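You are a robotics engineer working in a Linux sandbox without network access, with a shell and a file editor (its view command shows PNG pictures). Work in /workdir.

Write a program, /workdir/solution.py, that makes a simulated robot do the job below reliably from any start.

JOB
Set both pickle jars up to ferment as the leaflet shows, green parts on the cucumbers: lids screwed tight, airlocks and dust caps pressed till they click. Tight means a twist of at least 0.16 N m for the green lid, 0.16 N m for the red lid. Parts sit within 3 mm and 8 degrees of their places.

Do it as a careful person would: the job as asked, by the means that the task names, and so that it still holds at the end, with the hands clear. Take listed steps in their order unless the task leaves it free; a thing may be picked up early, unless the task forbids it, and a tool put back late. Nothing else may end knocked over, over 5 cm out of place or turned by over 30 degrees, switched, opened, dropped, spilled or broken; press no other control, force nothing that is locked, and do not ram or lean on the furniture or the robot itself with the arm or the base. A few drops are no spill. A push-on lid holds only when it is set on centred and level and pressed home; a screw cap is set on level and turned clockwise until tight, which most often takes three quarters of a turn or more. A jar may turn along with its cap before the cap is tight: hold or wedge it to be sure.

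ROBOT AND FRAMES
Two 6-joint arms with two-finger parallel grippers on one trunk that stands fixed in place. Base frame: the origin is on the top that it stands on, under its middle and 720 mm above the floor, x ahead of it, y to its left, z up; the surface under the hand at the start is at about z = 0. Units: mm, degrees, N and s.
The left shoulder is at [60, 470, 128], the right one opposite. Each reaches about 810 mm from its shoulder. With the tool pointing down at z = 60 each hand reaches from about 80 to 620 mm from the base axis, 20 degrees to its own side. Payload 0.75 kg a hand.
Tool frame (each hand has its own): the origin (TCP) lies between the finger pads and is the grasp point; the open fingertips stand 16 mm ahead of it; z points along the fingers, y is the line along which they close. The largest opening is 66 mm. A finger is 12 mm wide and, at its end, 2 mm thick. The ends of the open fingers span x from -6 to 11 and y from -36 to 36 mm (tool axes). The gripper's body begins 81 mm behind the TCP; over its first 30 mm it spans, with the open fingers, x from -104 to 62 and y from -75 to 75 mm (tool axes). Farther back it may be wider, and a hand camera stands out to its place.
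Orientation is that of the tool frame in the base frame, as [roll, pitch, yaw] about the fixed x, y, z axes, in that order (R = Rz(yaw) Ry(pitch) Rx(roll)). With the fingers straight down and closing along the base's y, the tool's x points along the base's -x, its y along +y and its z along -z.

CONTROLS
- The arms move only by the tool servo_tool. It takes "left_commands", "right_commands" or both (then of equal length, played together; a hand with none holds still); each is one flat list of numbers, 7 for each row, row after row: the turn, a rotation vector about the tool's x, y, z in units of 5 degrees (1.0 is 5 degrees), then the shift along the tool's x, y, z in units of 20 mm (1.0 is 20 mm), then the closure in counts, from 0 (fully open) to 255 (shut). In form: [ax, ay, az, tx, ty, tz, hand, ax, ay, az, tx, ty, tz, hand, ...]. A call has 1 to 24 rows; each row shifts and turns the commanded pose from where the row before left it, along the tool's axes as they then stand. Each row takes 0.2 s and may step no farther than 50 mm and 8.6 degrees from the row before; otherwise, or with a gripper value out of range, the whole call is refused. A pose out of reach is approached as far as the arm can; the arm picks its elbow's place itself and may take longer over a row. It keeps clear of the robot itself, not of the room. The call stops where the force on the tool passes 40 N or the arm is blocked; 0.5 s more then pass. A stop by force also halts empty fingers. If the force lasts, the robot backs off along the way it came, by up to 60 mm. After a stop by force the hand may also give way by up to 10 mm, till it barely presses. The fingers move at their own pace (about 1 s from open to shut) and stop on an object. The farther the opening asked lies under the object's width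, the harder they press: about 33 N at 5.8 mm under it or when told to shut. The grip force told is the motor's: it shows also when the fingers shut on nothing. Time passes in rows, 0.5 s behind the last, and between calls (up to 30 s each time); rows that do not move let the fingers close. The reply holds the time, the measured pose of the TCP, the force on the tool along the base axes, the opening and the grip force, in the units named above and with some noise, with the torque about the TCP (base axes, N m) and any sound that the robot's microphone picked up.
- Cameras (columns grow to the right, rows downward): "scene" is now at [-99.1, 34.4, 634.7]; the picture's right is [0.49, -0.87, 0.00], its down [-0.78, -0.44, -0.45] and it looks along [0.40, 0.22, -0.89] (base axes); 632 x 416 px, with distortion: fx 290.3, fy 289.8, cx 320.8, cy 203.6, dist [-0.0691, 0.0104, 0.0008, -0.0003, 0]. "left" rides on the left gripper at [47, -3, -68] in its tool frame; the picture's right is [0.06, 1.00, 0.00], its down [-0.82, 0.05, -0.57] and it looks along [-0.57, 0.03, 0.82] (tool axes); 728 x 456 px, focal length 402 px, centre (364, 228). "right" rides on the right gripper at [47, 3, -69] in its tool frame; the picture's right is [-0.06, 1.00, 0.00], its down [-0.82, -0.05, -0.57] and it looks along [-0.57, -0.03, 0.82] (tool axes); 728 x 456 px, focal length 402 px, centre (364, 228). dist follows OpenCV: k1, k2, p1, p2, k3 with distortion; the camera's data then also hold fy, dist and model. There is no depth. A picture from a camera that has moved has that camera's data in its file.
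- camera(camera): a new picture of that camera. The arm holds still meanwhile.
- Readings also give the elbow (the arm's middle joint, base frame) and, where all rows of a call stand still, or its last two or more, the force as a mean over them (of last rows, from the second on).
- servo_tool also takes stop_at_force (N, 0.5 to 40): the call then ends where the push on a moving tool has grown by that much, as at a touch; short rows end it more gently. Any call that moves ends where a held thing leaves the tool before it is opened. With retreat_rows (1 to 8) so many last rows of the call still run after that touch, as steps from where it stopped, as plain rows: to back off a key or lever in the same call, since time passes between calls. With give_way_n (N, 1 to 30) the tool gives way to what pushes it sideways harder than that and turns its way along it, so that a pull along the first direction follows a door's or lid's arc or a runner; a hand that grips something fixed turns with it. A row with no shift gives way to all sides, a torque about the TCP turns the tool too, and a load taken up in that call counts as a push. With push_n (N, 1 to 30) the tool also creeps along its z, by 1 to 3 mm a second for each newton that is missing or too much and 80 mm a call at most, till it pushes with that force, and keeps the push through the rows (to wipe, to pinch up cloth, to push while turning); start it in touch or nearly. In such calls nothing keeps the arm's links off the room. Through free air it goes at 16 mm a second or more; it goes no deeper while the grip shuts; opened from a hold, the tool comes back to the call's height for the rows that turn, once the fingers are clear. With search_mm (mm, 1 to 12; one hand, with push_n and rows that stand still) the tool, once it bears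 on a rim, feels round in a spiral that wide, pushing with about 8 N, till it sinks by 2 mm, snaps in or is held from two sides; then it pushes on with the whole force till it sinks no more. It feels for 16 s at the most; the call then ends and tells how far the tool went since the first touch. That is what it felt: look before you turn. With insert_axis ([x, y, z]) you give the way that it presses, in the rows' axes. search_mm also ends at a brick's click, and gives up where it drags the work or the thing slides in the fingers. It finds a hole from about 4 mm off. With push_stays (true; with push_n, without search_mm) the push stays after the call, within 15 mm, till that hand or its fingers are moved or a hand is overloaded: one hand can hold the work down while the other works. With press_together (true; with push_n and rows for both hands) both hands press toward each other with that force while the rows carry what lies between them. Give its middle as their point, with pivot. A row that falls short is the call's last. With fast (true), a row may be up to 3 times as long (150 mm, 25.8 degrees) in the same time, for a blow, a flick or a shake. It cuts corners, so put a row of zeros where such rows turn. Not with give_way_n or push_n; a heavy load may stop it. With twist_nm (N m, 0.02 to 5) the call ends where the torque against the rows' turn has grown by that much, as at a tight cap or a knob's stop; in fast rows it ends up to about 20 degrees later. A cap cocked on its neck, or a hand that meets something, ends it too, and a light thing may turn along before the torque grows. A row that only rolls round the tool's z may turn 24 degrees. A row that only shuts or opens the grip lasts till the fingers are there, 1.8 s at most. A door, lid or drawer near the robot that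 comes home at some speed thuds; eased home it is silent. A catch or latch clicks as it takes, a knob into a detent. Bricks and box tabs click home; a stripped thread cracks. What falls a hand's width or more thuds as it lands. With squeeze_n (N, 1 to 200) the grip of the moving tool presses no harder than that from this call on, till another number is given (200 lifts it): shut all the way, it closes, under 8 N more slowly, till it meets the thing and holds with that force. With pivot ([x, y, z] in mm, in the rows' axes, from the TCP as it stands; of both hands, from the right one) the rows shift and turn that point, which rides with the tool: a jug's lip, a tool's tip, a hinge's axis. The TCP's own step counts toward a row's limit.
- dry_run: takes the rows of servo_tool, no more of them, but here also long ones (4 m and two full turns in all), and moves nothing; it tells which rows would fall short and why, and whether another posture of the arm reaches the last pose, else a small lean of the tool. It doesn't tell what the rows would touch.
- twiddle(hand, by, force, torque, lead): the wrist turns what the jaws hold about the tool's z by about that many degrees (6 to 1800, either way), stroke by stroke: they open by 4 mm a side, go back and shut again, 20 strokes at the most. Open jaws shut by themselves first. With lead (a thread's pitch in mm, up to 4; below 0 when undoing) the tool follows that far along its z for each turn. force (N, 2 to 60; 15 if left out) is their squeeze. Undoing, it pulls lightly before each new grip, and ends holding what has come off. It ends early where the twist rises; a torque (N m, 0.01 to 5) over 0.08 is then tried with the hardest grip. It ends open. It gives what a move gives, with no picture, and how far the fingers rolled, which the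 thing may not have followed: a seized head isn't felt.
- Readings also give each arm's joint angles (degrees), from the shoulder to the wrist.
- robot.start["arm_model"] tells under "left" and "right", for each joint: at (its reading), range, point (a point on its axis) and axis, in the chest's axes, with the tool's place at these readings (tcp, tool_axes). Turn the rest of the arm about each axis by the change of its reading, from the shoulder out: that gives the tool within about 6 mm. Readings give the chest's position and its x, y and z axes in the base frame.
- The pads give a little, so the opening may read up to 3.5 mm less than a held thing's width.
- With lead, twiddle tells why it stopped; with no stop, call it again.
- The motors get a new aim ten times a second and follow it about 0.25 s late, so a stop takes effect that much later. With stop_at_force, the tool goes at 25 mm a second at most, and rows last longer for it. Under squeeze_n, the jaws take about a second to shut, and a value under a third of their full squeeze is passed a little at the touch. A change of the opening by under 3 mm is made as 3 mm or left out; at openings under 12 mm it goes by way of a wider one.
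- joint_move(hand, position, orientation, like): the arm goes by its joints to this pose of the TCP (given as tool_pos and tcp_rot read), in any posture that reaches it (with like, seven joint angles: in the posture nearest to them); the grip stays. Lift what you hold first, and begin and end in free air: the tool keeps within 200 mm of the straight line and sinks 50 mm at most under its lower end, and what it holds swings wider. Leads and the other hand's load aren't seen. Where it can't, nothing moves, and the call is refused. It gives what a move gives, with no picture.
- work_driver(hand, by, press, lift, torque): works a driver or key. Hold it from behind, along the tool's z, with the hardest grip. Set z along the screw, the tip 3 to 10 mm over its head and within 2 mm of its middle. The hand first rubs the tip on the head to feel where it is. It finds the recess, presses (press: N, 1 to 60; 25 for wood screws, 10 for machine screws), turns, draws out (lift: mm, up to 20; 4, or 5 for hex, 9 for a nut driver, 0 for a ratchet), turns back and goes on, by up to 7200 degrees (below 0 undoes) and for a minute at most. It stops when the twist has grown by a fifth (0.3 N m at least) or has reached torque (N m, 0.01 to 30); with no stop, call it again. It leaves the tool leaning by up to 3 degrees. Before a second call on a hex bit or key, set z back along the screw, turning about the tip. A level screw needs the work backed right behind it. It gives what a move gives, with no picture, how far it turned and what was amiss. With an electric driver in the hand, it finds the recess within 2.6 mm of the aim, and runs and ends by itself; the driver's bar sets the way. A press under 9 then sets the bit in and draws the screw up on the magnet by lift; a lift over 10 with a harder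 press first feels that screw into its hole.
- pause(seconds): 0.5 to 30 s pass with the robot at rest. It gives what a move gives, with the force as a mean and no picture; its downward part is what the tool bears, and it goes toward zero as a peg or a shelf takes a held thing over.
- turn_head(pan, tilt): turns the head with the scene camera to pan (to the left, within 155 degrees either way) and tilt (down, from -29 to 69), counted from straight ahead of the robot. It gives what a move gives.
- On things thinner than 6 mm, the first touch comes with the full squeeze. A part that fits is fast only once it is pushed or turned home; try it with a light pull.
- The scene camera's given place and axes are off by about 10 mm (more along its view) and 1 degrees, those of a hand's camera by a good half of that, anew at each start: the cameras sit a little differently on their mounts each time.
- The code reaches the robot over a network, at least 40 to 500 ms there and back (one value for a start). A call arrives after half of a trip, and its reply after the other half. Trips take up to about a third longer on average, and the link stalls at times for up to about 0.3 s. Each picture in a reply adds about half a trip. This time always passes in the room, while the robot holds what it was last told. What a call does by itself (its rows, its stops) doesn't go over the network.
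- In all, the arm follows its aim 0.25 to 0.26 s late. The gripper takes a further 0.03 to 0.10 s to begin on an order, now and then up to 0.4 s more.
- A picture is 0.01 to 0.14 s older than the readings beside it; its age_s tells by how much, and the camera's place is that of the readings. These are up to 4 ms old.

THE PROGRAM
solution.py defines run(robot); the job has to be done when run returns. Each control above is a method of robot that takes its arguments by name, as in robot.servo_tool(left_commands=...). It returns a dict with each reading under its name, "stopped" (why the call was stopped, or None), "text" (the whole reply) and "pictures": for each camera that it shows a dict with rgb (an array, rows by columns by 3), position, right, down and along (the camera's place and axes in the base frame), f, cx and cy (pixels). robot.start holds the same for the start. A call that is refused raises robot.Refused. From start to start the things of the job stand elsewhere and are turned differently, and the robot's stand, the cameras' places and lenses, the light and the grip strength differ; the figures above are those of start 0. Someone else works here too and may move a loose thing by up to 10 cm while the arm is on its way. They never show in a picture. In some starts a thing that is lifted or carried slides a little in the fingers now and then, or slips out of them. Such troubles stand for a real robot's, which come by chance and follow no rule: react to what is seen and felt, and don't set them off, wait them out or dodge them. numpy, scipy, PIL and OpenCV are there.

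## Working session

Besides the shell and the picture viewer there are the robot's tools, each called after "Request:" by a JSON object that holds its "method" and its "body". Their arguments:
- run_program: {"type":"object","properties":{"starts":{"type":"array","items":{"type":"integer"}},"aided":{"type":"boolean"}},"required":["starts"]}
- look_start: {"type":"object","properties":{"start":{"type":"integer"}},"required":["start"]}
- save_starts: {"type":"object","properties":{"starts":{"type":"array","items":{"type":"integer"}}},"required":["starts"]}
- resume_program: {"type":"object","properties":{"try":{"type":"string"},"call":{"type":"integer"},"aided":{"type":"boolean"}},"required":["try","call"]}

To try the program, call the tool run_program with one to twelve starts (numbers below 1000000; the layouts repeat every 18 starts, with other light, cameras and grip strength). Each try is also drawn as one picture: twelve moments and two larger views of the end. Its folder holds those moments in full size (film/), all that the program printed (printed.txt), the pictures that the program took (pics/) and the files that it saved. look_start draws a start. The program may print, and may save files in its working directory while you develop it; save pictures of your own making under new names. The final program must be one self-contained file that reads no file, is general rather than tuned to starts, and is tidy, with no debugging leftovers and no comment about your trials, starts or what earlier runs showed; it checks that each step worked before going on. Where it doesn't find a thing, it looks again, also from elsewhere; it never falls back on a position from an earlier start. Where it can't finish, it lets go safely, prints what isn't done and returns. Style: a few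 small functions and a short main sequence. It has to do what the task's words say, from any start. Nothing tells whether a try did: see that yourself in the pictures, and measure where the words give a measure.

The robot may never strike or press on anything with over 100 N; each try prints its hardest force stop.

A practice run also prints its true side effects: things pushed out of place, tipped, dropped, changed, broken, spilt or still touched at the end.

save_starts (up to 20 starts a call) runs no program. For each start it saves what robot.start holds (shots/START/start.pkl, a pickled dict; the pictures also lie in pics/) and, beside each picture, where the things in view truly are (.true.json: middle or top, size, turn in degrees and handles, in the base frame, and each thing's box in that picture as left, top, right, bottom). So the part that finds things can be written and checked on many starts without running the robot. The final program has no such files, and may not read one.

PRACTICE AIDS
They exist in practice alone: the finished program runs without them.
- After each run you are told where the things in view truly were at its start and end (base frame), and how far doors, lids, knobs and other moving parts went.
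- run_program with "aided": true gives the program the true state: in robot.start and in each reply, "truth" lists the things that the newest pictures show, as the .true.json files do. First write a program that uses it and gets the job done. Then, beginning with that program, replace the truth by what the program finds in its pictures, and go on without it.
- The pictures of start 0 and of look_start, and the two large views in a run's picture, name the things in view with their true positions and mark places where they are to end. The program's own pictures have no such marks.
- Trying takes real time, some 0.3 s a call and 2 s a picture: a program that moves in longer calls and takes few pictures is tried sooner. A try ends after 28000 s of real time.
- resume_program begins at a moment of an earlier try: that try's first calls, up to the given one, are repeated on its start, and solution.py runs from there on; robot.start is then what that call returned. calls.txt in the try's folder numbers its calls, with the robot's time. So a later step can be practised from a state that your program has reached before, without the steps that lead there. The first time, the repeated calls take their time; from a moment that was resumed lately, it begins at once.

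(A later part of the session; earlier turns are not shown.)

View /tmp/a.png

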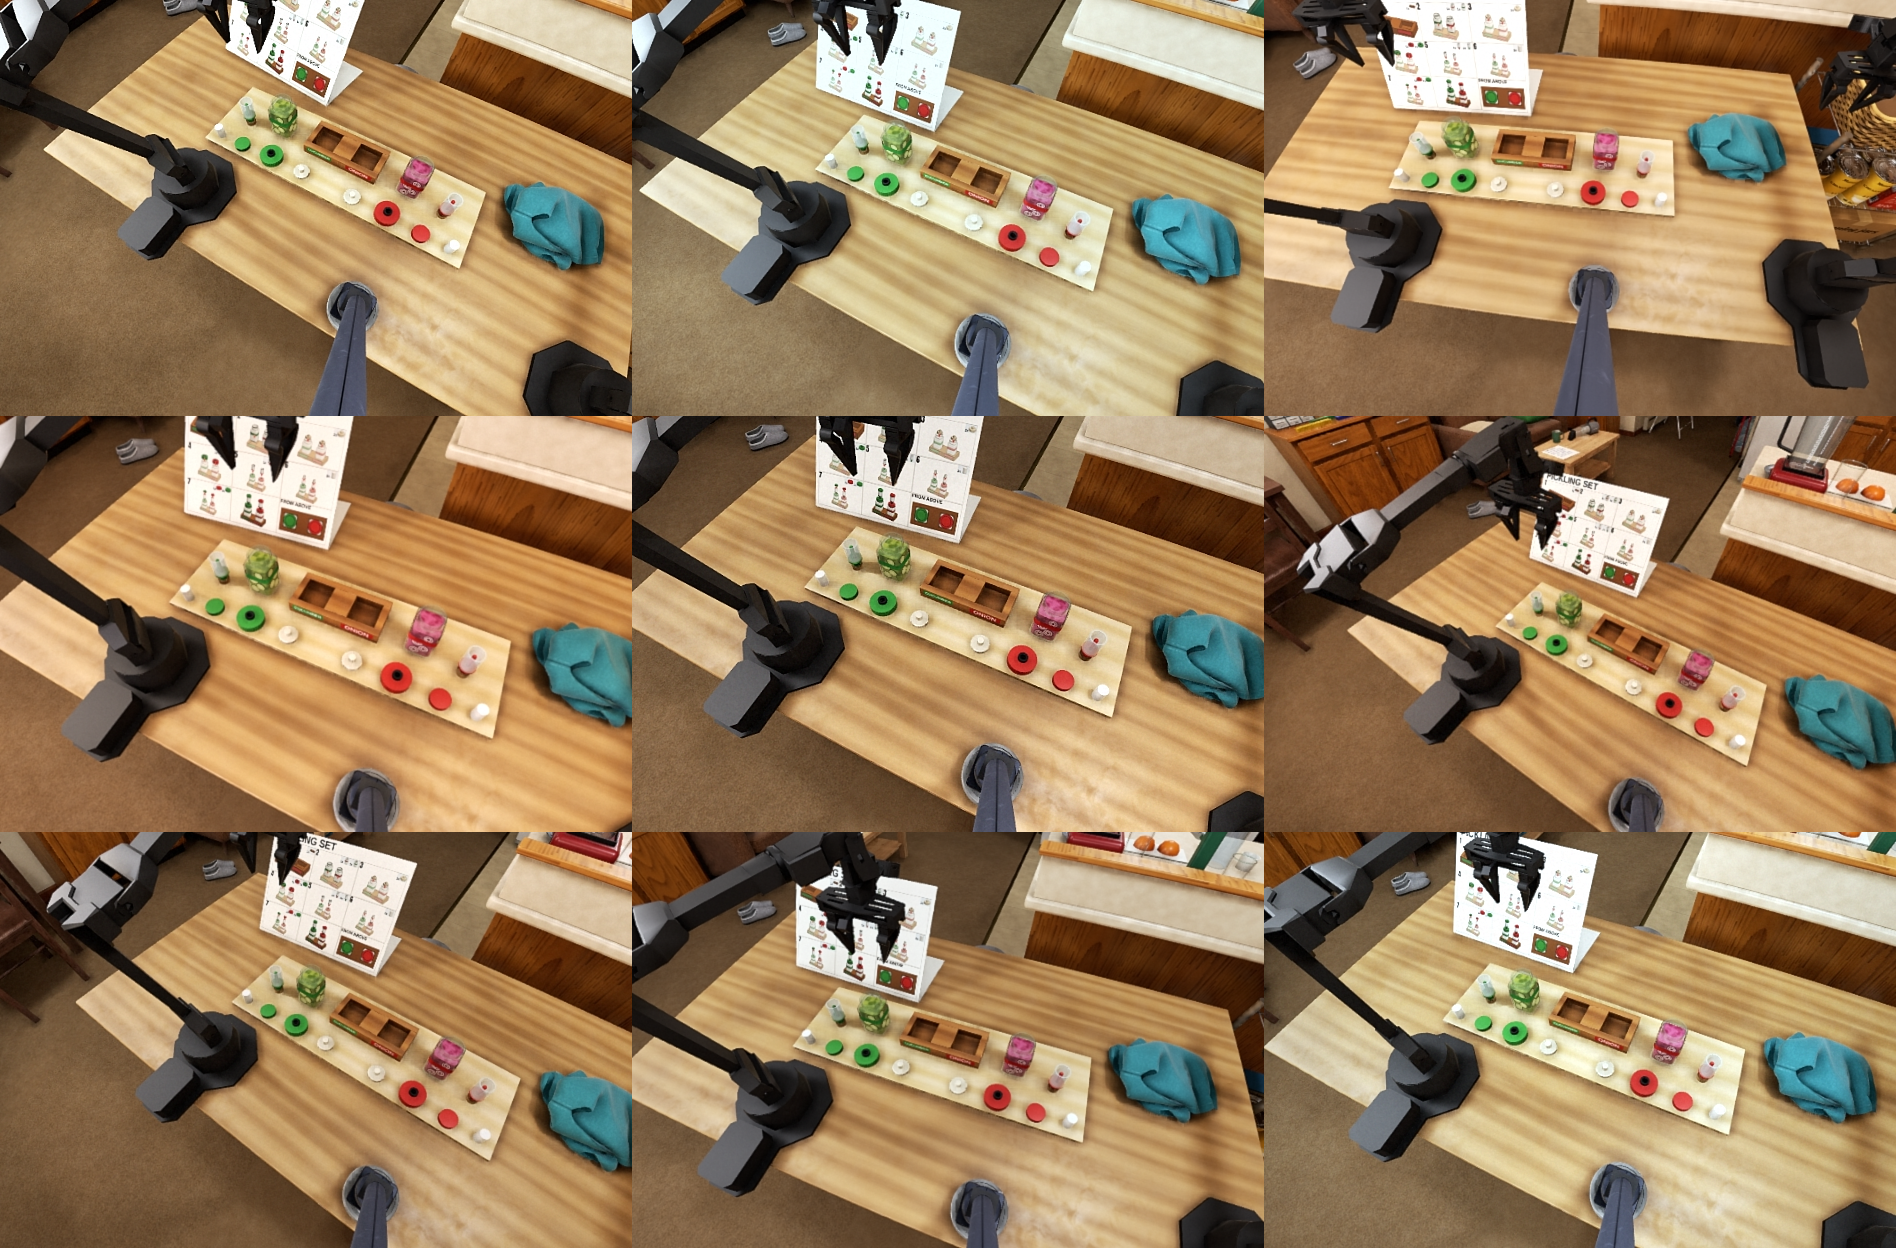

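View /tmp/c.png

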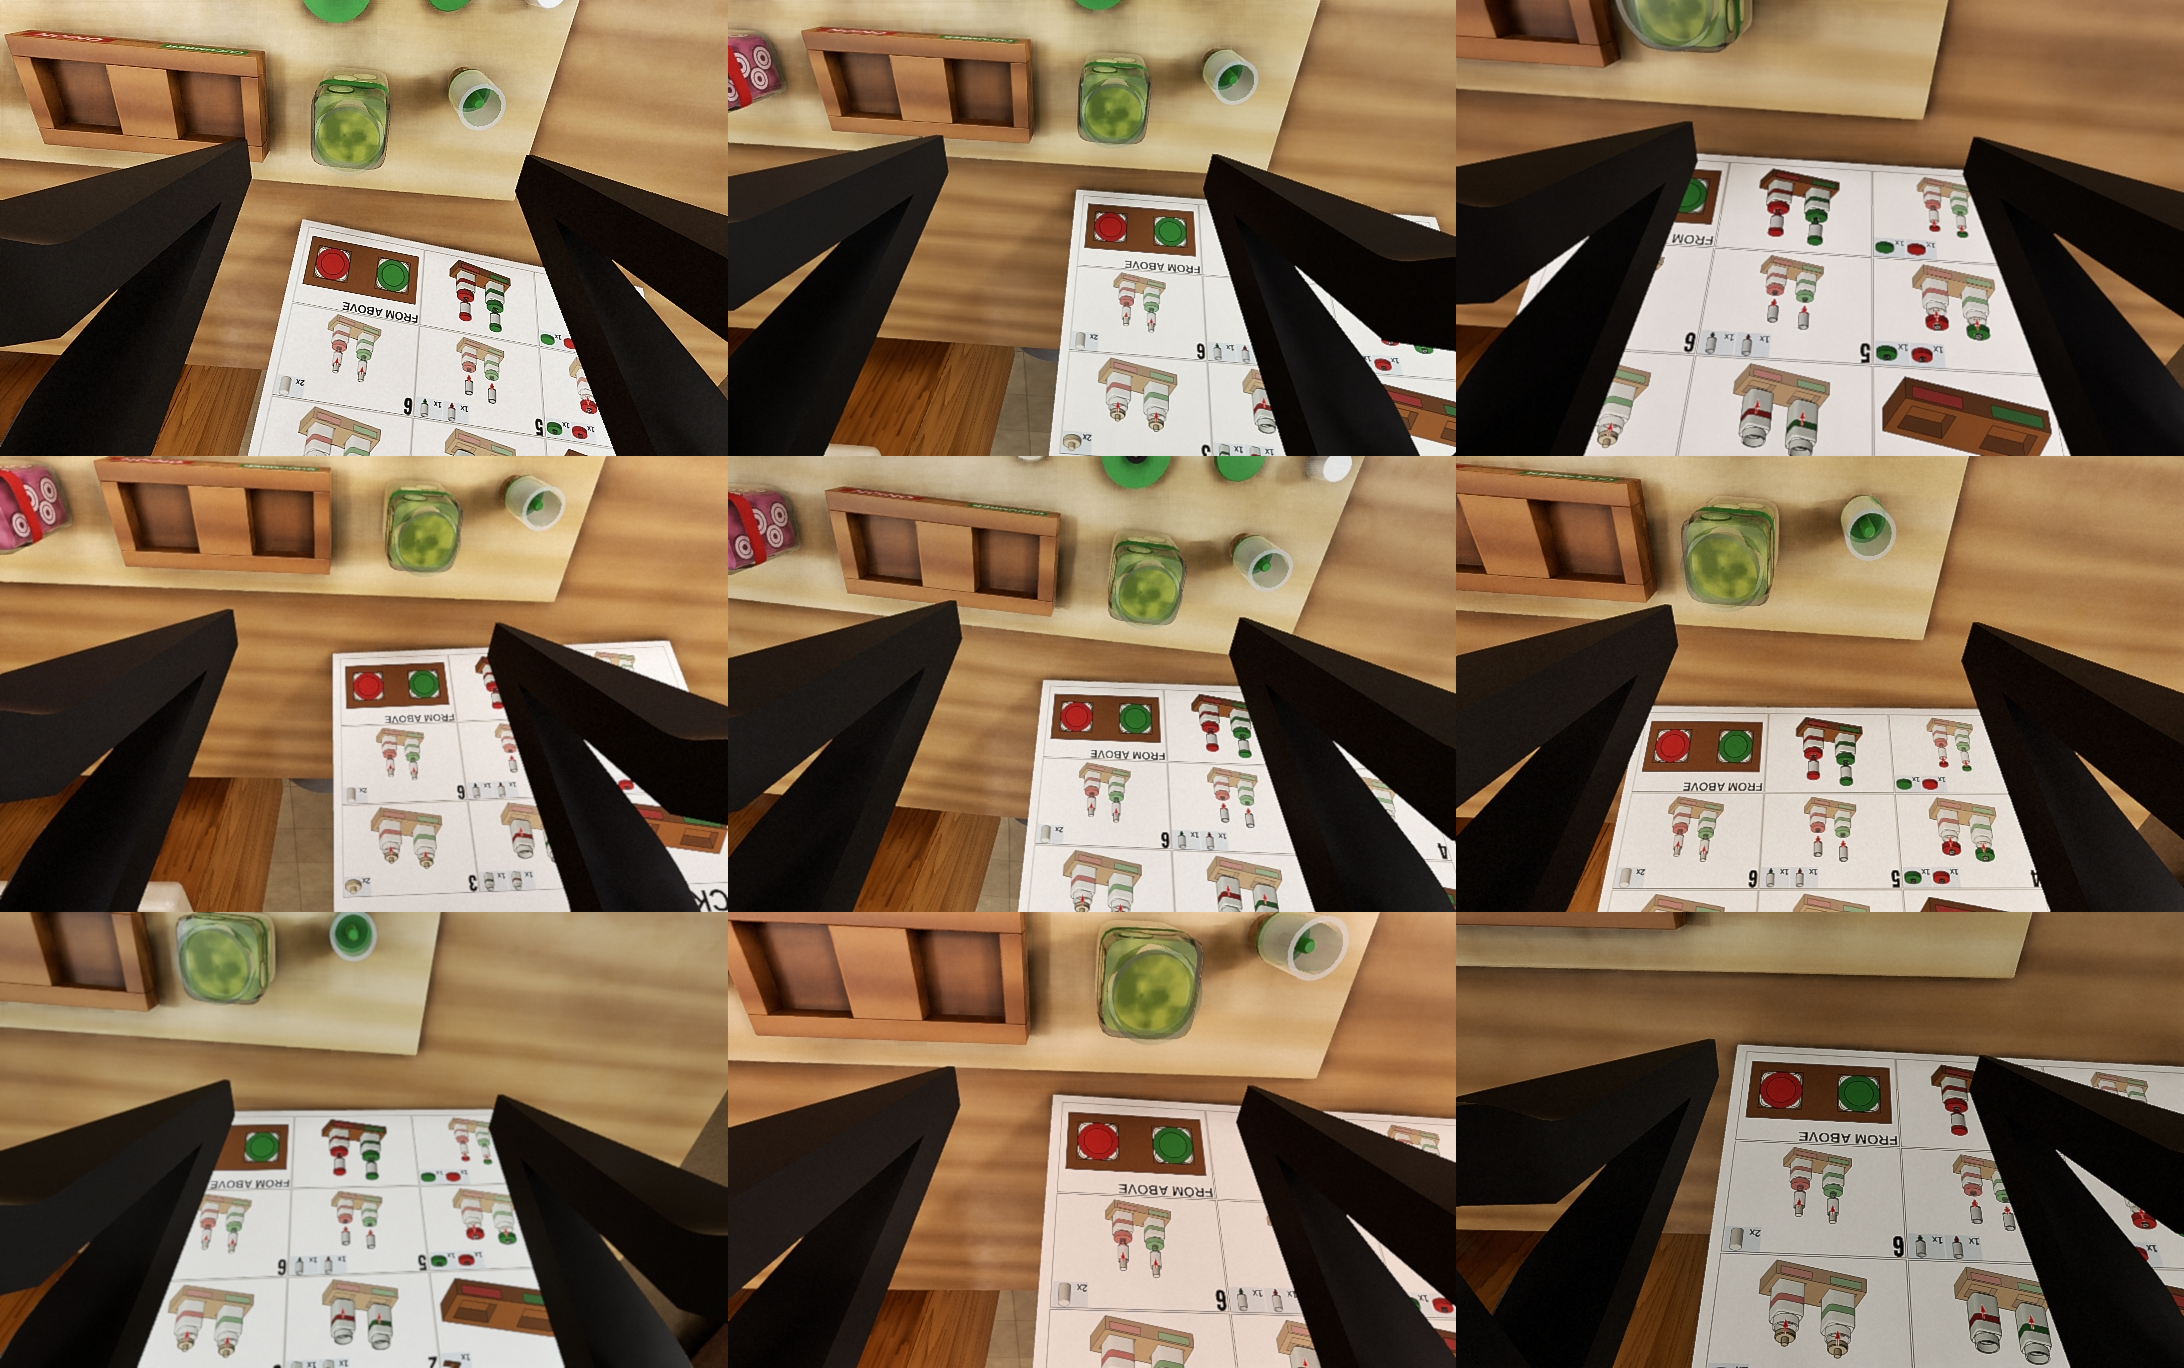

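```bash
mkdir -p /workdir/dev; cd /workdir; cat > solution.py <<'EOF'
import numpy as np, pickle, cv2
from scipy.spatial.transform import Rotation as Rot

def pose(r, hand):
    return np.array(r[hand+'_tool_pos'], float), Rot.from_euler('xyz', r[hand+'_tcp_rot'], degrees=True).as_matrix()

def down(yaw=0, pitch=0):
    # yaw: heading of the camera's look; pitch: fingers lean toward that heading
    return Rot.from_euler('z', yaw, degrees=True).as_matrix() @ Rot.from_euler('y', -pitch, degrees=True).as_matrix() @ np.diag([-1., 1, -1])

class Arm:
    def __init__(s, robot, hand):
        s.robot, s.hand = robot, hand
        s.r = robot.start
        s.p, s.R = pose(s.r, hand)
        s.grip = 0
    def go(s, p, R, step=30, turn=7, **kw):
        p = np.array(p, float)
        rv = Rot.from_matrix(s.R.T @ R).as_rotvec()
        n = int(max(1, np.ceil(np.linalg.norm(p-s.p)/step), np.ceil(np.degrees(np.linalg.norm(rv))/turn)))
        rows = []
        for i in range(n):
            Ri = s.R @ Rot.from_rotvec(rv*i/n).as_matrix()
            rows.append([*np.degrees(rv)/n/5, *(Ri.T @ (p-s.p)/n/20), s.grip])
        for i in range(0, n, 24):
            s.r = s.robot.servo_tool(**{s.hand+'_commands': [float(v) for row in rows[i:i+24] for v in row]}, **kw)
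        s.p, s.R = p, R
        q, Q = pose(s.r, s.hand)
        print(s.hand, 'cmd', p.round(1), 'err', (q-p).round(1), np.degrees(Rot.from_matrix(Q @ R.T).as_rotvec()).round(1), s.r[s.hand+'_joint angles'], s.r[s.hand+'_ft_force'], s.r['stopped'], list(s.r['pictures']), s.r['time_s'])
        return s.r

def run(robot):
    L = Arm(robot, 'left'); Rr = Arm(robot, 'right')
    log = []
    def shot(a):
        r = robot.camera(camera=a.hand); log.append(r); return r
    print(L.go([300, 480, 330], down(0, 20))['text'])
    print(shot(L)['text'])
    L.go([380, 420, 290], down(0, 25)); shot(L)
    L.go([380, 520, 290], down(0, 25)); shot(L)
    L.go([380, 600, 290], down(0, 25)); shot(L)
    L.go([300, 420, 290], down(-30, 0)); shot(L)
    for p in ([295,460,170],[320,365,190],[330,235,150],[330,135,150],[225,255,110],[226,345,110],[220,433,110],[220,503,120]):
        L.go([L.p[0],L.p[1],200], L.R)
        L.go([p[0],p[1],200], down(np.degrees(np.arctan2(p[1]-470,p[0]-60))))
        L.go(p, L.R); shot(L)
    pickle.dump(log, open('log.pkl','wb'))
EOF
```

```text
(no output)
```

Request:
{"method": "run_program", "body": {"starts": [0], "aided": true}}

```text
start 0: the program ran to its end; ended at 45 s after 42 calls; force stops 0; side effects: none; picture: runs/003_start0/film.png
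truly, at the start (base frame, mm): cucumber jar middle [320.0, 365.0, 65.0], turned -90.0 degrees; pickle weight middle [225.0, 255.0, 24.0], turned -90.0 degrees; airlock float middle [220.0, 503.0, 29.0], turned -90.0 degrees; onion jar middle [320.0, 5.0, 65.0], turned -90.0 degrees; pickle weight middle [225.0, 115.0, 24.0], turned -90.0 degrees; airlock float middle [220.0, -133.0, 29.0], turned -90.0 degrees; green lid middle [226.0, 345.0, 24.0], turned -90.0 degrees; green airlock middle [295.0, 460.0, 51.0], turned -90.0 degrees; green dust cap middle [220.0, 433.0, 18.0], turned -90.0 degrees; red lid middle [226.0, 25.0, 24.0], turned -90.0 degrees; red airlock middle [295.0, -90.0, 51.0], turned -90.0 degrees; red dust cap middle [220.0, -63.0, 18.0], turned -90.0 degrees; teal gym shorts middle [409.0, -324.0, 34.0], its own corners (two of the hem, then the upper outer ends) [[363.0, -314.0, 1.0], [372.0, -443.0, 1.0], [476.0, -442.0, 5.0], [502.0, -294.0, 2.0]], the middle of its top edge [429.0, -400.0, 1.0], 18% lying open; jar stand middle [330.0, 185.0, 27.0], turned -90.0 degrees; pickling board middle [300.0, 185.0, 11.0], turned -90.0 degrees; pickling leaflet middle [583.0, 510.0, 133.0], turned -98.0 degrees
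truly, at the end (base frame, mm): cucumber jar middle [320.0, 365.0, 65.0], turned -90.0 degrees; pickle weight middle [225.0, 255.0, 24.0], turned -90.0 degrees; airlock float middle [220.0, 503.0, 29.0], turned -90.0 degrees; onion jar middle [320.0, 5.0, 65.0], turned -90.0 degrees; pickle weight middle [225.0, 115.0, 24.0], turned -90.0 degrees; airlock float middle [220.0, -133.0, 29.0], turned -90.0 degrees; green lid middle [226.0, 345.0, 24.0], turned -90.0 degrees; green airlock middle [295.0, 460.0, 51.0], turned -90.0 degrees; green dust cap middle [220.0, 433.0, 18.0], turned -90.0 degrees; red lid middle [226.0, 25.0, 24.0], turned -90.0 degrees; red airlock middle [295.0, -90.0, 51.0], turned -90.0 degrees; red dust cap middle [220.0, -63.0, 18.0], turned -90.0 degrees; teal gym shorts middle [409.0, -324.0, 34.0], its own corners (two of the hem, then the upper outer ends) [[363.0, -314.0, 1.0], [372.0, -443.0, 1.0], [476.0, -442.0, 5.0], [502.0, -294.0, 2.0]], the middle of its top edge [429.0, -400.0, 1.0], 18% lying open; pickling board middle [300.0, 185.0, 11.0], turned -90.0 degrees; jar stand middle [330.0, 185.0, 27.0], turned -90.0 degrees; pickling leaflet middle [583.0, 510.0, 133.0], turned -98.0 degrees
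0.0, 112.6, 0.0, 81.6, 0.2] [-0.5, -0.2, 1.2] None [] 17.3
left cmd [320. 365. 200.] err [-1.7  0.  -3. ] [0.  0.1 0.2] [22.1, -14.7, 0.0, 111.7, 0.0, 83.1, 0.2] [-1.3, 0.9, -1.9] None [] 18.6
left cmd [330. 235. 200.] err [-0.7  1.9 -1.4] [ 0.5 -0.   0.2] [41.1, -0.2, 0.0, 95.9, -0.4, 84.6, 0.3] [-3.0, 2.3, -1.3] None [] 20.3
left cmd [330. 235. 150.] err [1.  0.1 3.8] [ 0.2 -0.3  0.1] [41.1, 1.5, 0.0, 102.6, -0.4, 75.8, 0.3] [0.6, -0.5, 0.8] None [] 21.4
left cmd [330. 235. 200.] err [ 0.1  0.6 -9.5] [1.2 0.8 0.2] [41.1, 1.0, 0.0, 96.0, -0.4, 84.4, 0.3] [0.3, -0.3, -1.1] None [] 22.9
left cmd [330. 135. 200.] err [-0.4  2.9 -2.1] [ 0.6 -0.1  0.1] [51.1, 13.8, 0.0, 77.7, -0.4, 89.0, 0.1] [-3.4, 3.1, -1.5] None [] 24.4
left cmd [330. 135. 150.] err [1.6 0.9 2.8] [ 0.2 -0.4  0.1] [51.1, 14.9, 0.0, 84.8, -0.4, 80.3, 0.1] [-0.5, -0.7, 1.3] None [] 25.6
left cmd [330. 135. 200.] err [ 1.1  1.2 -9.3] [1.2 0.4 0.1] [51.1, 14.9, 0.0, 77.5, -0.4, 88.9, 0.1] [-0.3, 1.1, -2.1] None [] 27.2
left cmd [225. 255. 200.] err [ 2.5 -0.3 -1.6] [ 0.6 -0.   0.4] [52.4, -15.6, 0.0, 112.3, -0.4, 83.9, 0.2] [2.3, -2.0, 1.3] None [] 29.1
left cmd [225. 255. 110.] err [2.2 0.4 3.7] [ 0.1 -0.4  0.2] [52.4, -11.9, 0.0, 125.6, -0.4, 66.2, 0.1] [-0.1, -1.0, 1.2] None [] 30.5
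left cmd [225. 255. 200.] err [ 1.8  0.9 -6.9] [1.  0.3 0.2] [52.4, -15.4, 0.0, 113.1, -0.4, 83.4, 0.1] [0.6, -0.9, -1.6] None [] 32.1
left cmd [226. 345. 200.] err [ 2.4 -2.3 -0.8] [ 0.2 -0.  -0. ] [37.3, -27.9, 0.0, 122.1, -0.2, 85.9, 0.2] [2.3, -1.7, 0.5] None [] 33.6
left cmd [226. 345. 110.] err [ 1.8 -0.1  3. ] [ 0.  -0.3  0.1] [36.9, -24.3, 0.0, 136.4, -0.2, 67.7, 0.1] [-0.3, -0.2, 1.0] None [] 35.0
left cmd [226. 345. 200.] err [ 0.2  0.7 -4.4] [0.7 0.6 0.1] [37.0, -28.0, 0.0, 122.9, -0.2, 86.0, 0.1] [1.0, -0.5, -2.1] None [] 36.7
left cmd [220. 433. 200.] err [ 2.5 -1.   0. ] [-0.2 -0.3 -0.3] [13.2, -37.2, 0.0, 127.7, 0.1, 89.2, -0.2] [2.2, -0.7, 1.1] None [] 38.2
left cmd [220. 433. 110.] err [ 2.1 -1.   3.2] [-0.3 -0.4  0. ] [13.1, -34.2, 0.0, 143.0, 0.2, 70.7, -0.1] [0.1, 0.2, 1.0] None [] 39.6
left cmd [220. 433. 200.] err [-0.2 -0.7 -4.5] [-0.1  0.4  0. ] [13.1, -37.3, 0.0, 128.7, 0.2, 89.0, 0.0] [0.9, -0.1, -1.4] None [] 41.3
left cmd [220. 503. 200.] err [-1.6 -0.7 -2.1] [-0.3  0.4 -0.3] [-11.8, -37.8, 0.0, 128.5, 0.2, 89.7, -0.4] [-1.9, -0.2, -0.8] None [] 42.9
left cmd [220. 503. 120.] err [ 0.8 -0.7  2.6] [-0.1 -0.5 -0.1] [-11.6, -35.4, 0.0, 141.8, 0.2, 73.2, -0.1] [0.4, -0.1, 0.2] None [] 44.2
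```

```bash
cd /workdir/runs/003_start0; ls . pics film; head -60 printed.txt; head calls.txt
```

```text
.:
calls.txt
film
film.png
log.pkl
pics
printed.txt
solution.py

film:
00_0s.png
01_5s.png
02_5s.png
03_11s.png
04_16s.png
05_21s.png
06_21s.png
07_27s.png
08_34s.png
09_40s.png
10_40s.png
11_45s.png

pics:
000_left.json
000_left.png
000_right.json
000_right.png
000_scene.json
000_scene.png
002_left.json
002_left.png
004_left.json
004_left.png
007_left.json
007_left.png
009_left.json
009_left.png
011_left.json
011_left.png
016_left.json
016_left.png
021_left.json
021_left.png
026_left.json
026_left.png
030_left.json
030_left.png
035_left.json
035_left.png
040_left.json
040_left.png
045_left.json
045_left.png
049_left.json
049_left.png
left cmd [300. 480. 330.] err [ 0.2  1.  -0.8] [-0.2  0.4  0. ] [-3.8, -31.9, 0.0, 101.8, 1.5, 90.6, -3.5] [1.6, -0.7, 2.5] None [] 1.5
time_s: 1.5
left_tool_pos: [300.2, 481.0, 329.2]
left_tcp_rot: [-179.8, 19.6, -179.9]
left_ft_force: [1.6, -0.7, 2.5]
left_ft_torque: [-0.02, 0.06, 0.0]
left_width: 66.0
left_grip_force: 0.0
left_joint angles: [-3.8, -31.9, 0.0, 101.8, 1.5, 90.6, -3.5]
left_elbow: [-48.1, 463.0, 414.0]
right_tool_pos: [395.9, -470.1, 203.6]
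right_tcp_rot: [-179.9, -0.7, -179.7]
right_ft_force: [1.2, 0.3, 0.6]
right_ft_torque: [0.0, 0.08, 0.01]
right_width: 66.0
right_grip_force: 0.1
right_joint angles: [0.1, -3.8, 0.0, 99.1, -0.1, 85.4, -0.2]
right_elbow: [99.9, -470.1, 431.1]
left joints allow a turn about the tool's z of: [170.0, -170.0]
chest position: [0.0, 0.1, 128.0]
chest axes: [[1.0, 0.0, 0.0], [0.0, 1.0, 0.0], [0.0, 0.0, 1.0]]
head pan, tilt: [29.5, 63.0]
taken
left cmd [380. 420. 290.] err [-2.1  0.1  2.4] [-0.2  0.3  0. ] [11.9, -22.0, 0.0, 103.3, -4.9, 74.5, 12.2] [-0.2, 0.2, -0.2] None [] 3.3
left cmd [380. 520. 290.] err [-1.6 -0.3 -1.9] [-0.3  0.3 -0. ] [-12.2, -22.0, 0.0, 104.1, 5.6, 73.8, -12.7] [-2.5, -0.8, -2.8] None [] 5.2
left cmd [380. 600. 290.] err [-1.7 -0.3 -3. ] [-0.5  0.3 -0.1] [-29.2, -16.6, 0.0, 99.7, 12.6, 75.6, -30.0] [-2.0, -1.3, -2.2] None [] 6.8
left cmd [300. 420. 290.] err [-0.9  0.1 -1.9] [-0.3  0.1  0.1] [11.5, -20.6, 0.0, 99.4, 0.3, 101.3, -18.3] [-2.1, 0.7, -2.3] None [] 9.3
left cmd [300. 420. 200.] err [ 1.4 -0.4  0.6] [-0.2  0.3  0.3] [11.6, -20.8, 0.0, 116.4, 0.2, 84.8, -18.1] [1.9, -0.5, 0.3] None [] 11.0
left cmd [295. 460. 200.] err [ 2.3 -0.3 -0.5] [-0.1  0.3 -0.5] [2.4, -22.5, 0.0, 118.0, 0.1, 84.8, -0.5] [3.2, -0.1, 0.1] None [] 12.5
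left cmd [295. 460. 170.] err [-0.3  0.   2.5] [-0.1 -0.1 -0.4] [2.4, -22.5, 0.0, 123.2, 0.1, 79.3, -0.5] [-0.1, -0.4, 1.1] None [] 13.6
left cmd [295. 460. 200.] err [-0.5 -0.1 -5.5] [-0.1  0.9 -0.3] [2.4, -22.5, 0.0, 119.0, 0.1, 84.5, -0.4] [-0.5, 0.4, -1.5] None [] 14.8
left cmd [320. 365. 200.] err [-3.2  1.  -2. ] [0.1 0.2 0.2] [22.0, -15.0, 0.0, 111.8, 0.0, 83.5, 0.2] [-2.8, 1.3, -1.4] None [] 16.3
left cmd [320. 365. 190.] err [-0.2 -0.3  2.2] [-0.2 -0.5  0.2] [22.1, -14.7, 0.0, 112.6, 0.0, 81.6, 0.2] [-0.5, -0.2, 1.2] None [] 17.3
left cmd [320. 365. 200.] err [-1.7  0.  -3. ] [0.  0.1 0.2] [22.1, -14.7, 0.0, 111.7, 0.0, 83.1, 0.2] [-1.3, 0.9, -1.9] None [] 18.6
left cmd [330. 235. 200.] err [-0.7  1.9 -1.4] [ 0.5 -0.   0.2] [41.1, -0.2, 0.0, 95.9, -0.4, 84.6, 0.3] [-3.0, 2.3, -1.3] None [] 20.3
left cmd [330. 235. 150.] err [1.  0.1 3.8] [ 0.2 -0.3  0.1] [41.1, 1.5, 0.0, 102.6, -0.4, 75.8, 0.3] [0.6, -0.5, 0.8] None [] 21.4
left cmd [330. 235. 200.] err [ 0.1  0.6 -9.5] [1.2 0.8 0.2] [41.1, 1.0, 0.0, 96.0, -0.4, 84.4, 0.3] [0.3, -0.3, -1.1] None [] 22.9
left cmd [330. 135. 200.] err [-0.4  2.9 -2.1] [ 0.6 -0.1  0.1] [51.1, 13.8, 0.0, 77.7, -0.4, 89.0, 0.1] [-3.4, 3.1, -1.5] None [] 24.4
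left cmd [330. 135. 150.] err [1.6 0.9 2.8] [ 0.2 -0.4  0.1] [51.1, 14.9, 0.0, 84.8, -0.4, 80.3, 0.1] [-0.5, -0.7, 1.3] None [] 25.6
left cmd [330. 135. 200.] err [ 1.1  1.2 -9.3] [1.2 0.4 0.1] [51.1, 14.9, 0.0, 77.5, -0.4, 88.9, 0.1] [-0.3, 1.1, -2.1] None [] 27.2
left cmd [225. 255. 200.] err [ 2.5 -0.3 -1.6] [ 0.6 -0.   0.4] [52.4, -15.6, 0.0, 112.3, -0.4, 83.9, 0.2] [2.3, -2.0, 1.3] None [] 29.1
left cmd [225. 255. 110.] err [2.2 0.4 3.7] [ 0.1 -0.4  0.2] [52.4, -11.9, 0.0, 125.6, -0.4, 66.2, 0.1] [-0.1, -1.0, 1.2] None [] 30.5
left cmd [225. 255. 200.] err [ 1.8  0.9 -6.9] [1.  0.3 0.2] [52.4, -15.4, 0.0, 113.1, -0.4, 83.4, 0.1] [0.6, -0.9, -1.6] None [] 32.1
left cmd [226. 345. 200.] err [ 2.4 -2.3 -0.8] [ 0.2 -0.  -0. ] [37.3, -27.9, 0.0, 122.1, -0.2, 85.9, 0.2] [2.3, -1.7, 0.5] None [] 33.6
left cmd [226. 345. 110.] err [ 1.8 -0.1  3. ] [ 0.  -0.3  0.1] [36.9, -24.3, 0.0, 136.4, -0.2, 67.7, 0.1] [-0.3, -0.2, 1.0] None [] 35.0
left cmd [226. 345. 200.] err [ 0.2  0.7 -4.4] [0.7 0.6 0.1] [37.0, -28.0, 0.0, 122.9, -0.2, 86.0, 0.1] [1.0, -0.5, -2.1] None [] 36.7
left cmd [220. 433. 200.] err [ 2.5 -1.   0. ] [-0.2 -0.3 -0.3] [13.2, -37.2, 0.0, 127.7, 0.1, 89.2, -0.2] [2.2, -0.7, 1.1] None [] 38.2
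left cmd [220. 433. 110.] err [ 2.1 -1.   3.2] [-0.3 -0.4  0. ] [13.1, -34.2, 0.0, 143.0, 0.2, 70.7, -0.1] [0.1, 0.2, 1.0] None [] 39.6
left cmd [220. 433. 200.] err [-0.2 -0.7 -4.5] [-0.1  0.4  0. ] [13.1, -37.3, 0.0, 128.7, 0.2, 89.0, 0.0] [0.9, -0.1, -1.4] None [] 41.3
left cmd [220. 503. 200.] err [-1.6 -0.7 -2.1] [-0.3  0.4 -0.3] [-11.8, -37.8, 0.0, 128.5, 0.2, 89.7, -0.4] [-1.9, -0.2, -0.8] None [] 42.9
left cmd [220. 503. 120.] err [ 0.8 -0.7  2.6] [-0.1 -0.5 -0.1] [-11.6, -35.4, 0.0, 141.8, 0.2, 73.2, -0.1] [0.4, -0.1, 0.2] None [] 44.2
1 1.5 s servo_tool
2 1.7 s camera
3 3.3 s servo_tool
4 3.5 s camera
5 5.2 s servo_tool
6 5.4 s camera
7 6.8 s servo_tool
8 7.1 s camera
9 9.3 s servo_tool
10 9.5 s camera
```

```bash
cd /workdir; cat > dev/mont.py <<'EOF'
import sys,cv2,numpy as np
# mont.py out cols scale files...
out,cols,sc=sys.argv[1],int(sys.argv[2]),float(sys.argv[3])
ims=[]
for f in sys.argv[4:]:
    im=cv2.imread(f)
    if sc!=1: im=cv2.resize(im,None,fx=sc,fy=sc,interpolation=cv2.INTER_AREA if sc<1 else cv2.INTER_CUBIC)
    cv2.putText(im,f.split('/')[-1][:24],(4,im.shape[0]-6),0,0.5,(0,255,255),1)
    ims.append(im)
h=max(i.shape[0] for i in ims);w=max(i.shape[1] for i in ims)
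ims=[cv2.copyMakeBorder(i,0,h-i.shape[0],0,w-i.shape[1],0) for i in ims]
while len(ims)%cols: ims.append(np.zeros_like(ims[0]))
cv2.imwrite(out,np.vstack([np.hstack(ims[i:i+cols]) for i in range(0,len(ims),cols)]))
EOF
cd runs/003_start0/pics; python3 -c "
import cv2,numpy as np
ims=[cv2.resize(cv2.imread(f'{n}_left.png')[::-1,::-1],None,fx=1.3,fy=1.3,interpolation=cv2.INTER_CUBIC) for n in ['002','004','007','009']]
cv2.imwrite('/tmp/a.png',np.vstack([np.hstack(ims[:2]),np.hstack(ims[2:])]))"
python3 /workdir/dev/mont.py /tmp/b.png 2 1 016_left.png 021_left.png 026_left.png 030_left.png 035_left.png 040_left.png 045_left.png 049_left.png
```

```text
(no output)
```

View /tmp/a.png

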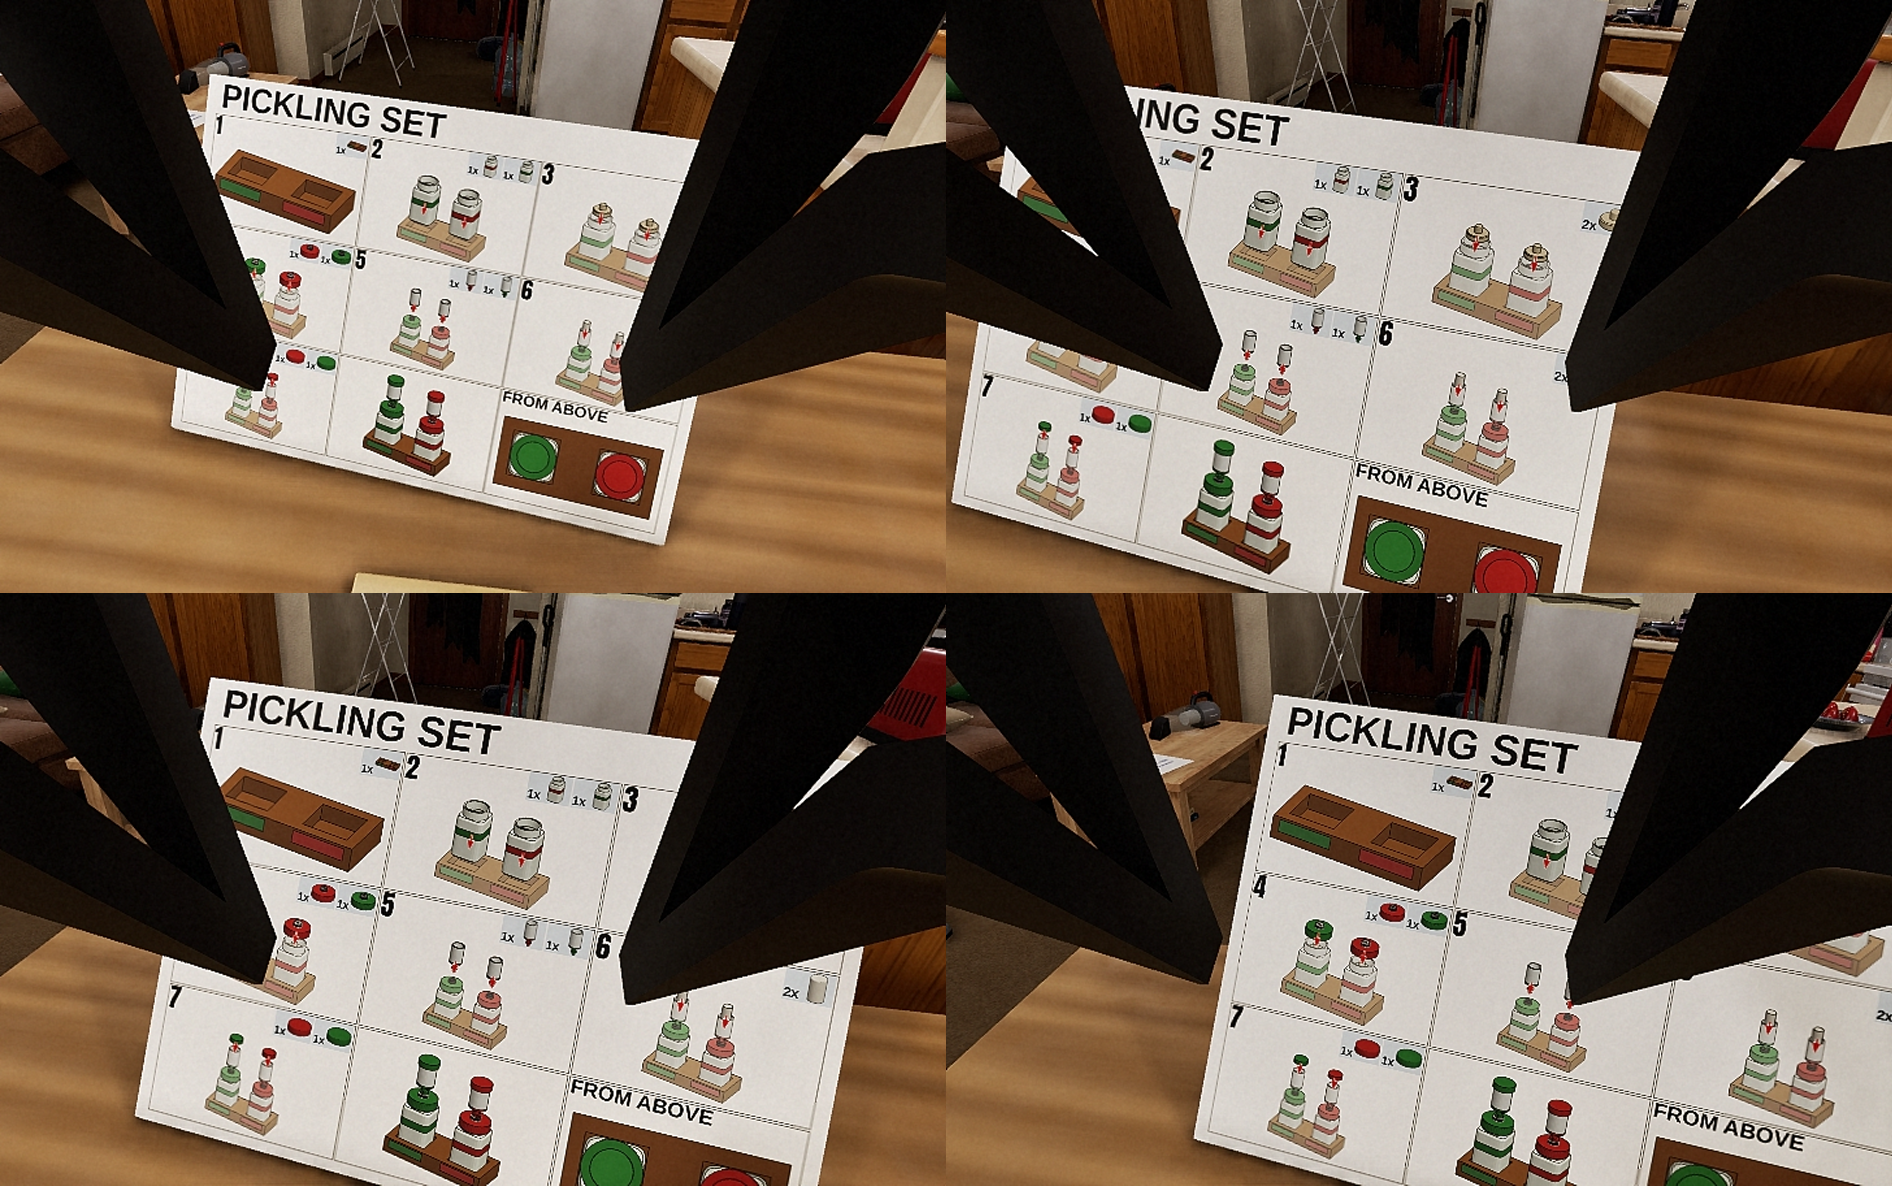

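View /tmp/b.png

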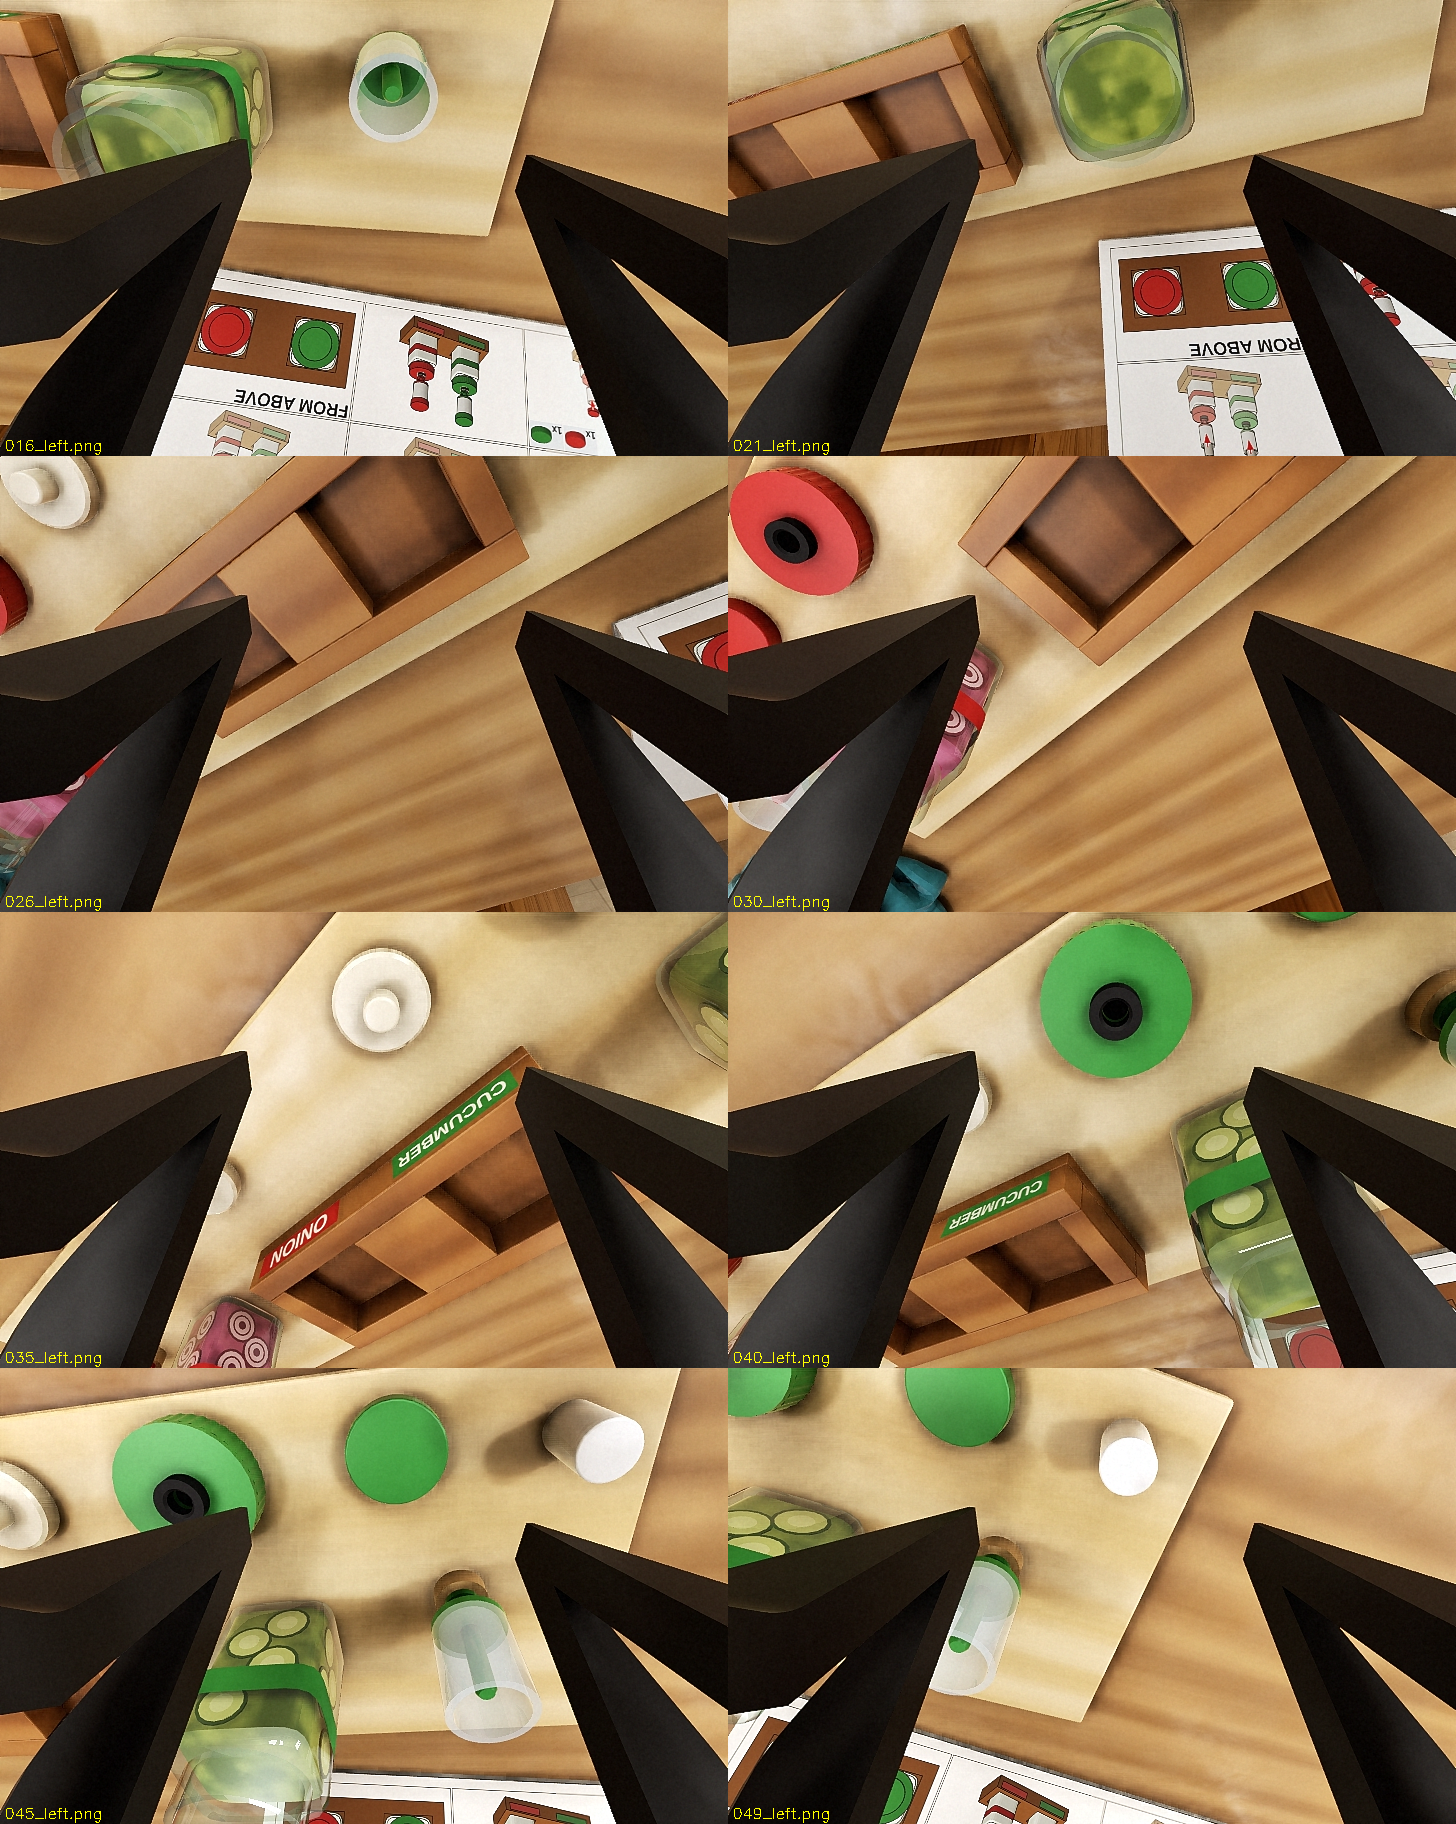

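```bash
cd /workdir
cat > dev/lib.py <<'EOF'
import numpy as np, pickle, cv2
from scipy.spatial.transform import Rotation as Rot

def pose(r, hand):
    return np.array(r[hand+'_tool_pos'], float), Rot.from_euler('xyz', r[hand+'_tcp_rot'], degrees=True).as_matrix()

def down(yaw=0, pitch=0, roll=0):
    return Rot.from_euler('ZYX', [yaw, -pitch, roll], degrees=True).as_matrix() @ np.diag([-1., 1, -1])

class Log:
    def __init__(s, robot):
        s.robot = robot; s.log = [dict(call='start', kw={}, r=robot.start, meta={})]; s.start = robot.start; s.Refused = robot.Refused; s.meta = {}
    def __getattr__(s, name):
        def f(**kw):
            r = getattr(s.robot, name)(**kw)
            s.log.append(dict(call=name, kw=kw, r=r, meta=dict(s.meta)))
            return r
        return f
    def save(s):
        pickle.dump(s.log, open('log.pkl', 'wb'))

class Arm:
    def __init__(s, robot, hand):
        s.robot, s.hand = robot, hand
        s.r = robot.start
        s.p, s.R = pose(s.r, hand)
        s.grip = 0
        s.quiet = False
    def go(s, p, R=None, step=30, turn=7, **kw):
        p = np.array(p, float)
        R = s.R if R is None else R
        rv = Rot.from_matrix(s.R.T @ R).as_rotvec()
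        n = int(max(1, np.ceil(np.linalg.norm(p-s.p)/step), np.ceil(np.degrees(np.linalg.norm(rv))/turn)))
        rows = []
        for i in range(n):
            Ri = s.R @ Rot.from_rotvec(rv*i/n).as_matrix()
            rows.append([*np.degrees(rv)/n/5, *(Ri.T @ (p-s.p)/n/20), s.grip])
        s.robot.meta[s.hand] = (p, R)
        for i in range(0, n, 24):
            s.r = s.robot.servo_tool(**{s.hand+'_commands': [float(v) for row in rows[i:i+24] for v in row]}, **kw)
        s.p, s.R = p, R
        q, Q = pose(s.r, s.hand)
        if not s.quiet:
            print(s.hand, 'cmd', p.round(1), 'err', (q-p).round(1), np.degrees(Rot.from_matrix(Q @ R.T).as_rotvec()).round(1), s.r[s.hand+'_ft_force'], s.r[s.hand+'_width'], s.r['stopped'], s.r['time_s'])
        return s.r
    def shot(s):
        return s.robot.camera(camera=s.hand)
EOF
cat > solution.py <<'EOF'
import sys; sys.path.insert(0,'/workdir/dev')
from lib import *
def run(robot):
    robot = Log(robot)
    L = Arm(robot, 'left'); L.quiet=True
    rng = np.random.default_rng(1)
    L.go([300,300,260], down(-30))
    # finger pictures at several openings above plain board/table
    for g in (0,60,120,180,255,0):
        L.grip=g; L.go(L.p); L.go(L.p); print(g, L.r['left_width']); L.shot()
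    for i in range(36):
        yaw = rng.uniform(-130,50); pitch=rng.uniform(-12,20); roll=rng.uniform(-8,8)
        R = down(yaw,pitch,roll)
        z = rng.uniform(180,270)
        aim = np.array([330,185,42])+rng.uniform(-25,25,3)*[1,1,0]
        d = R@np.array([-0.27,0,0.96])
        cam = aim - d*((z+68-42)/-d[2])
        p = cam - R@np.array([47,-3,-68])
        L.go(p,R); L.shot()
        if i%6==5:
            for dp in ([0,0,-20],[0,0,20],[10,10,0],[-10,-10,0]):
                L.go(L.p+dp); L.shot()
    robot.save()
EOF
```

```text
(no output)
```

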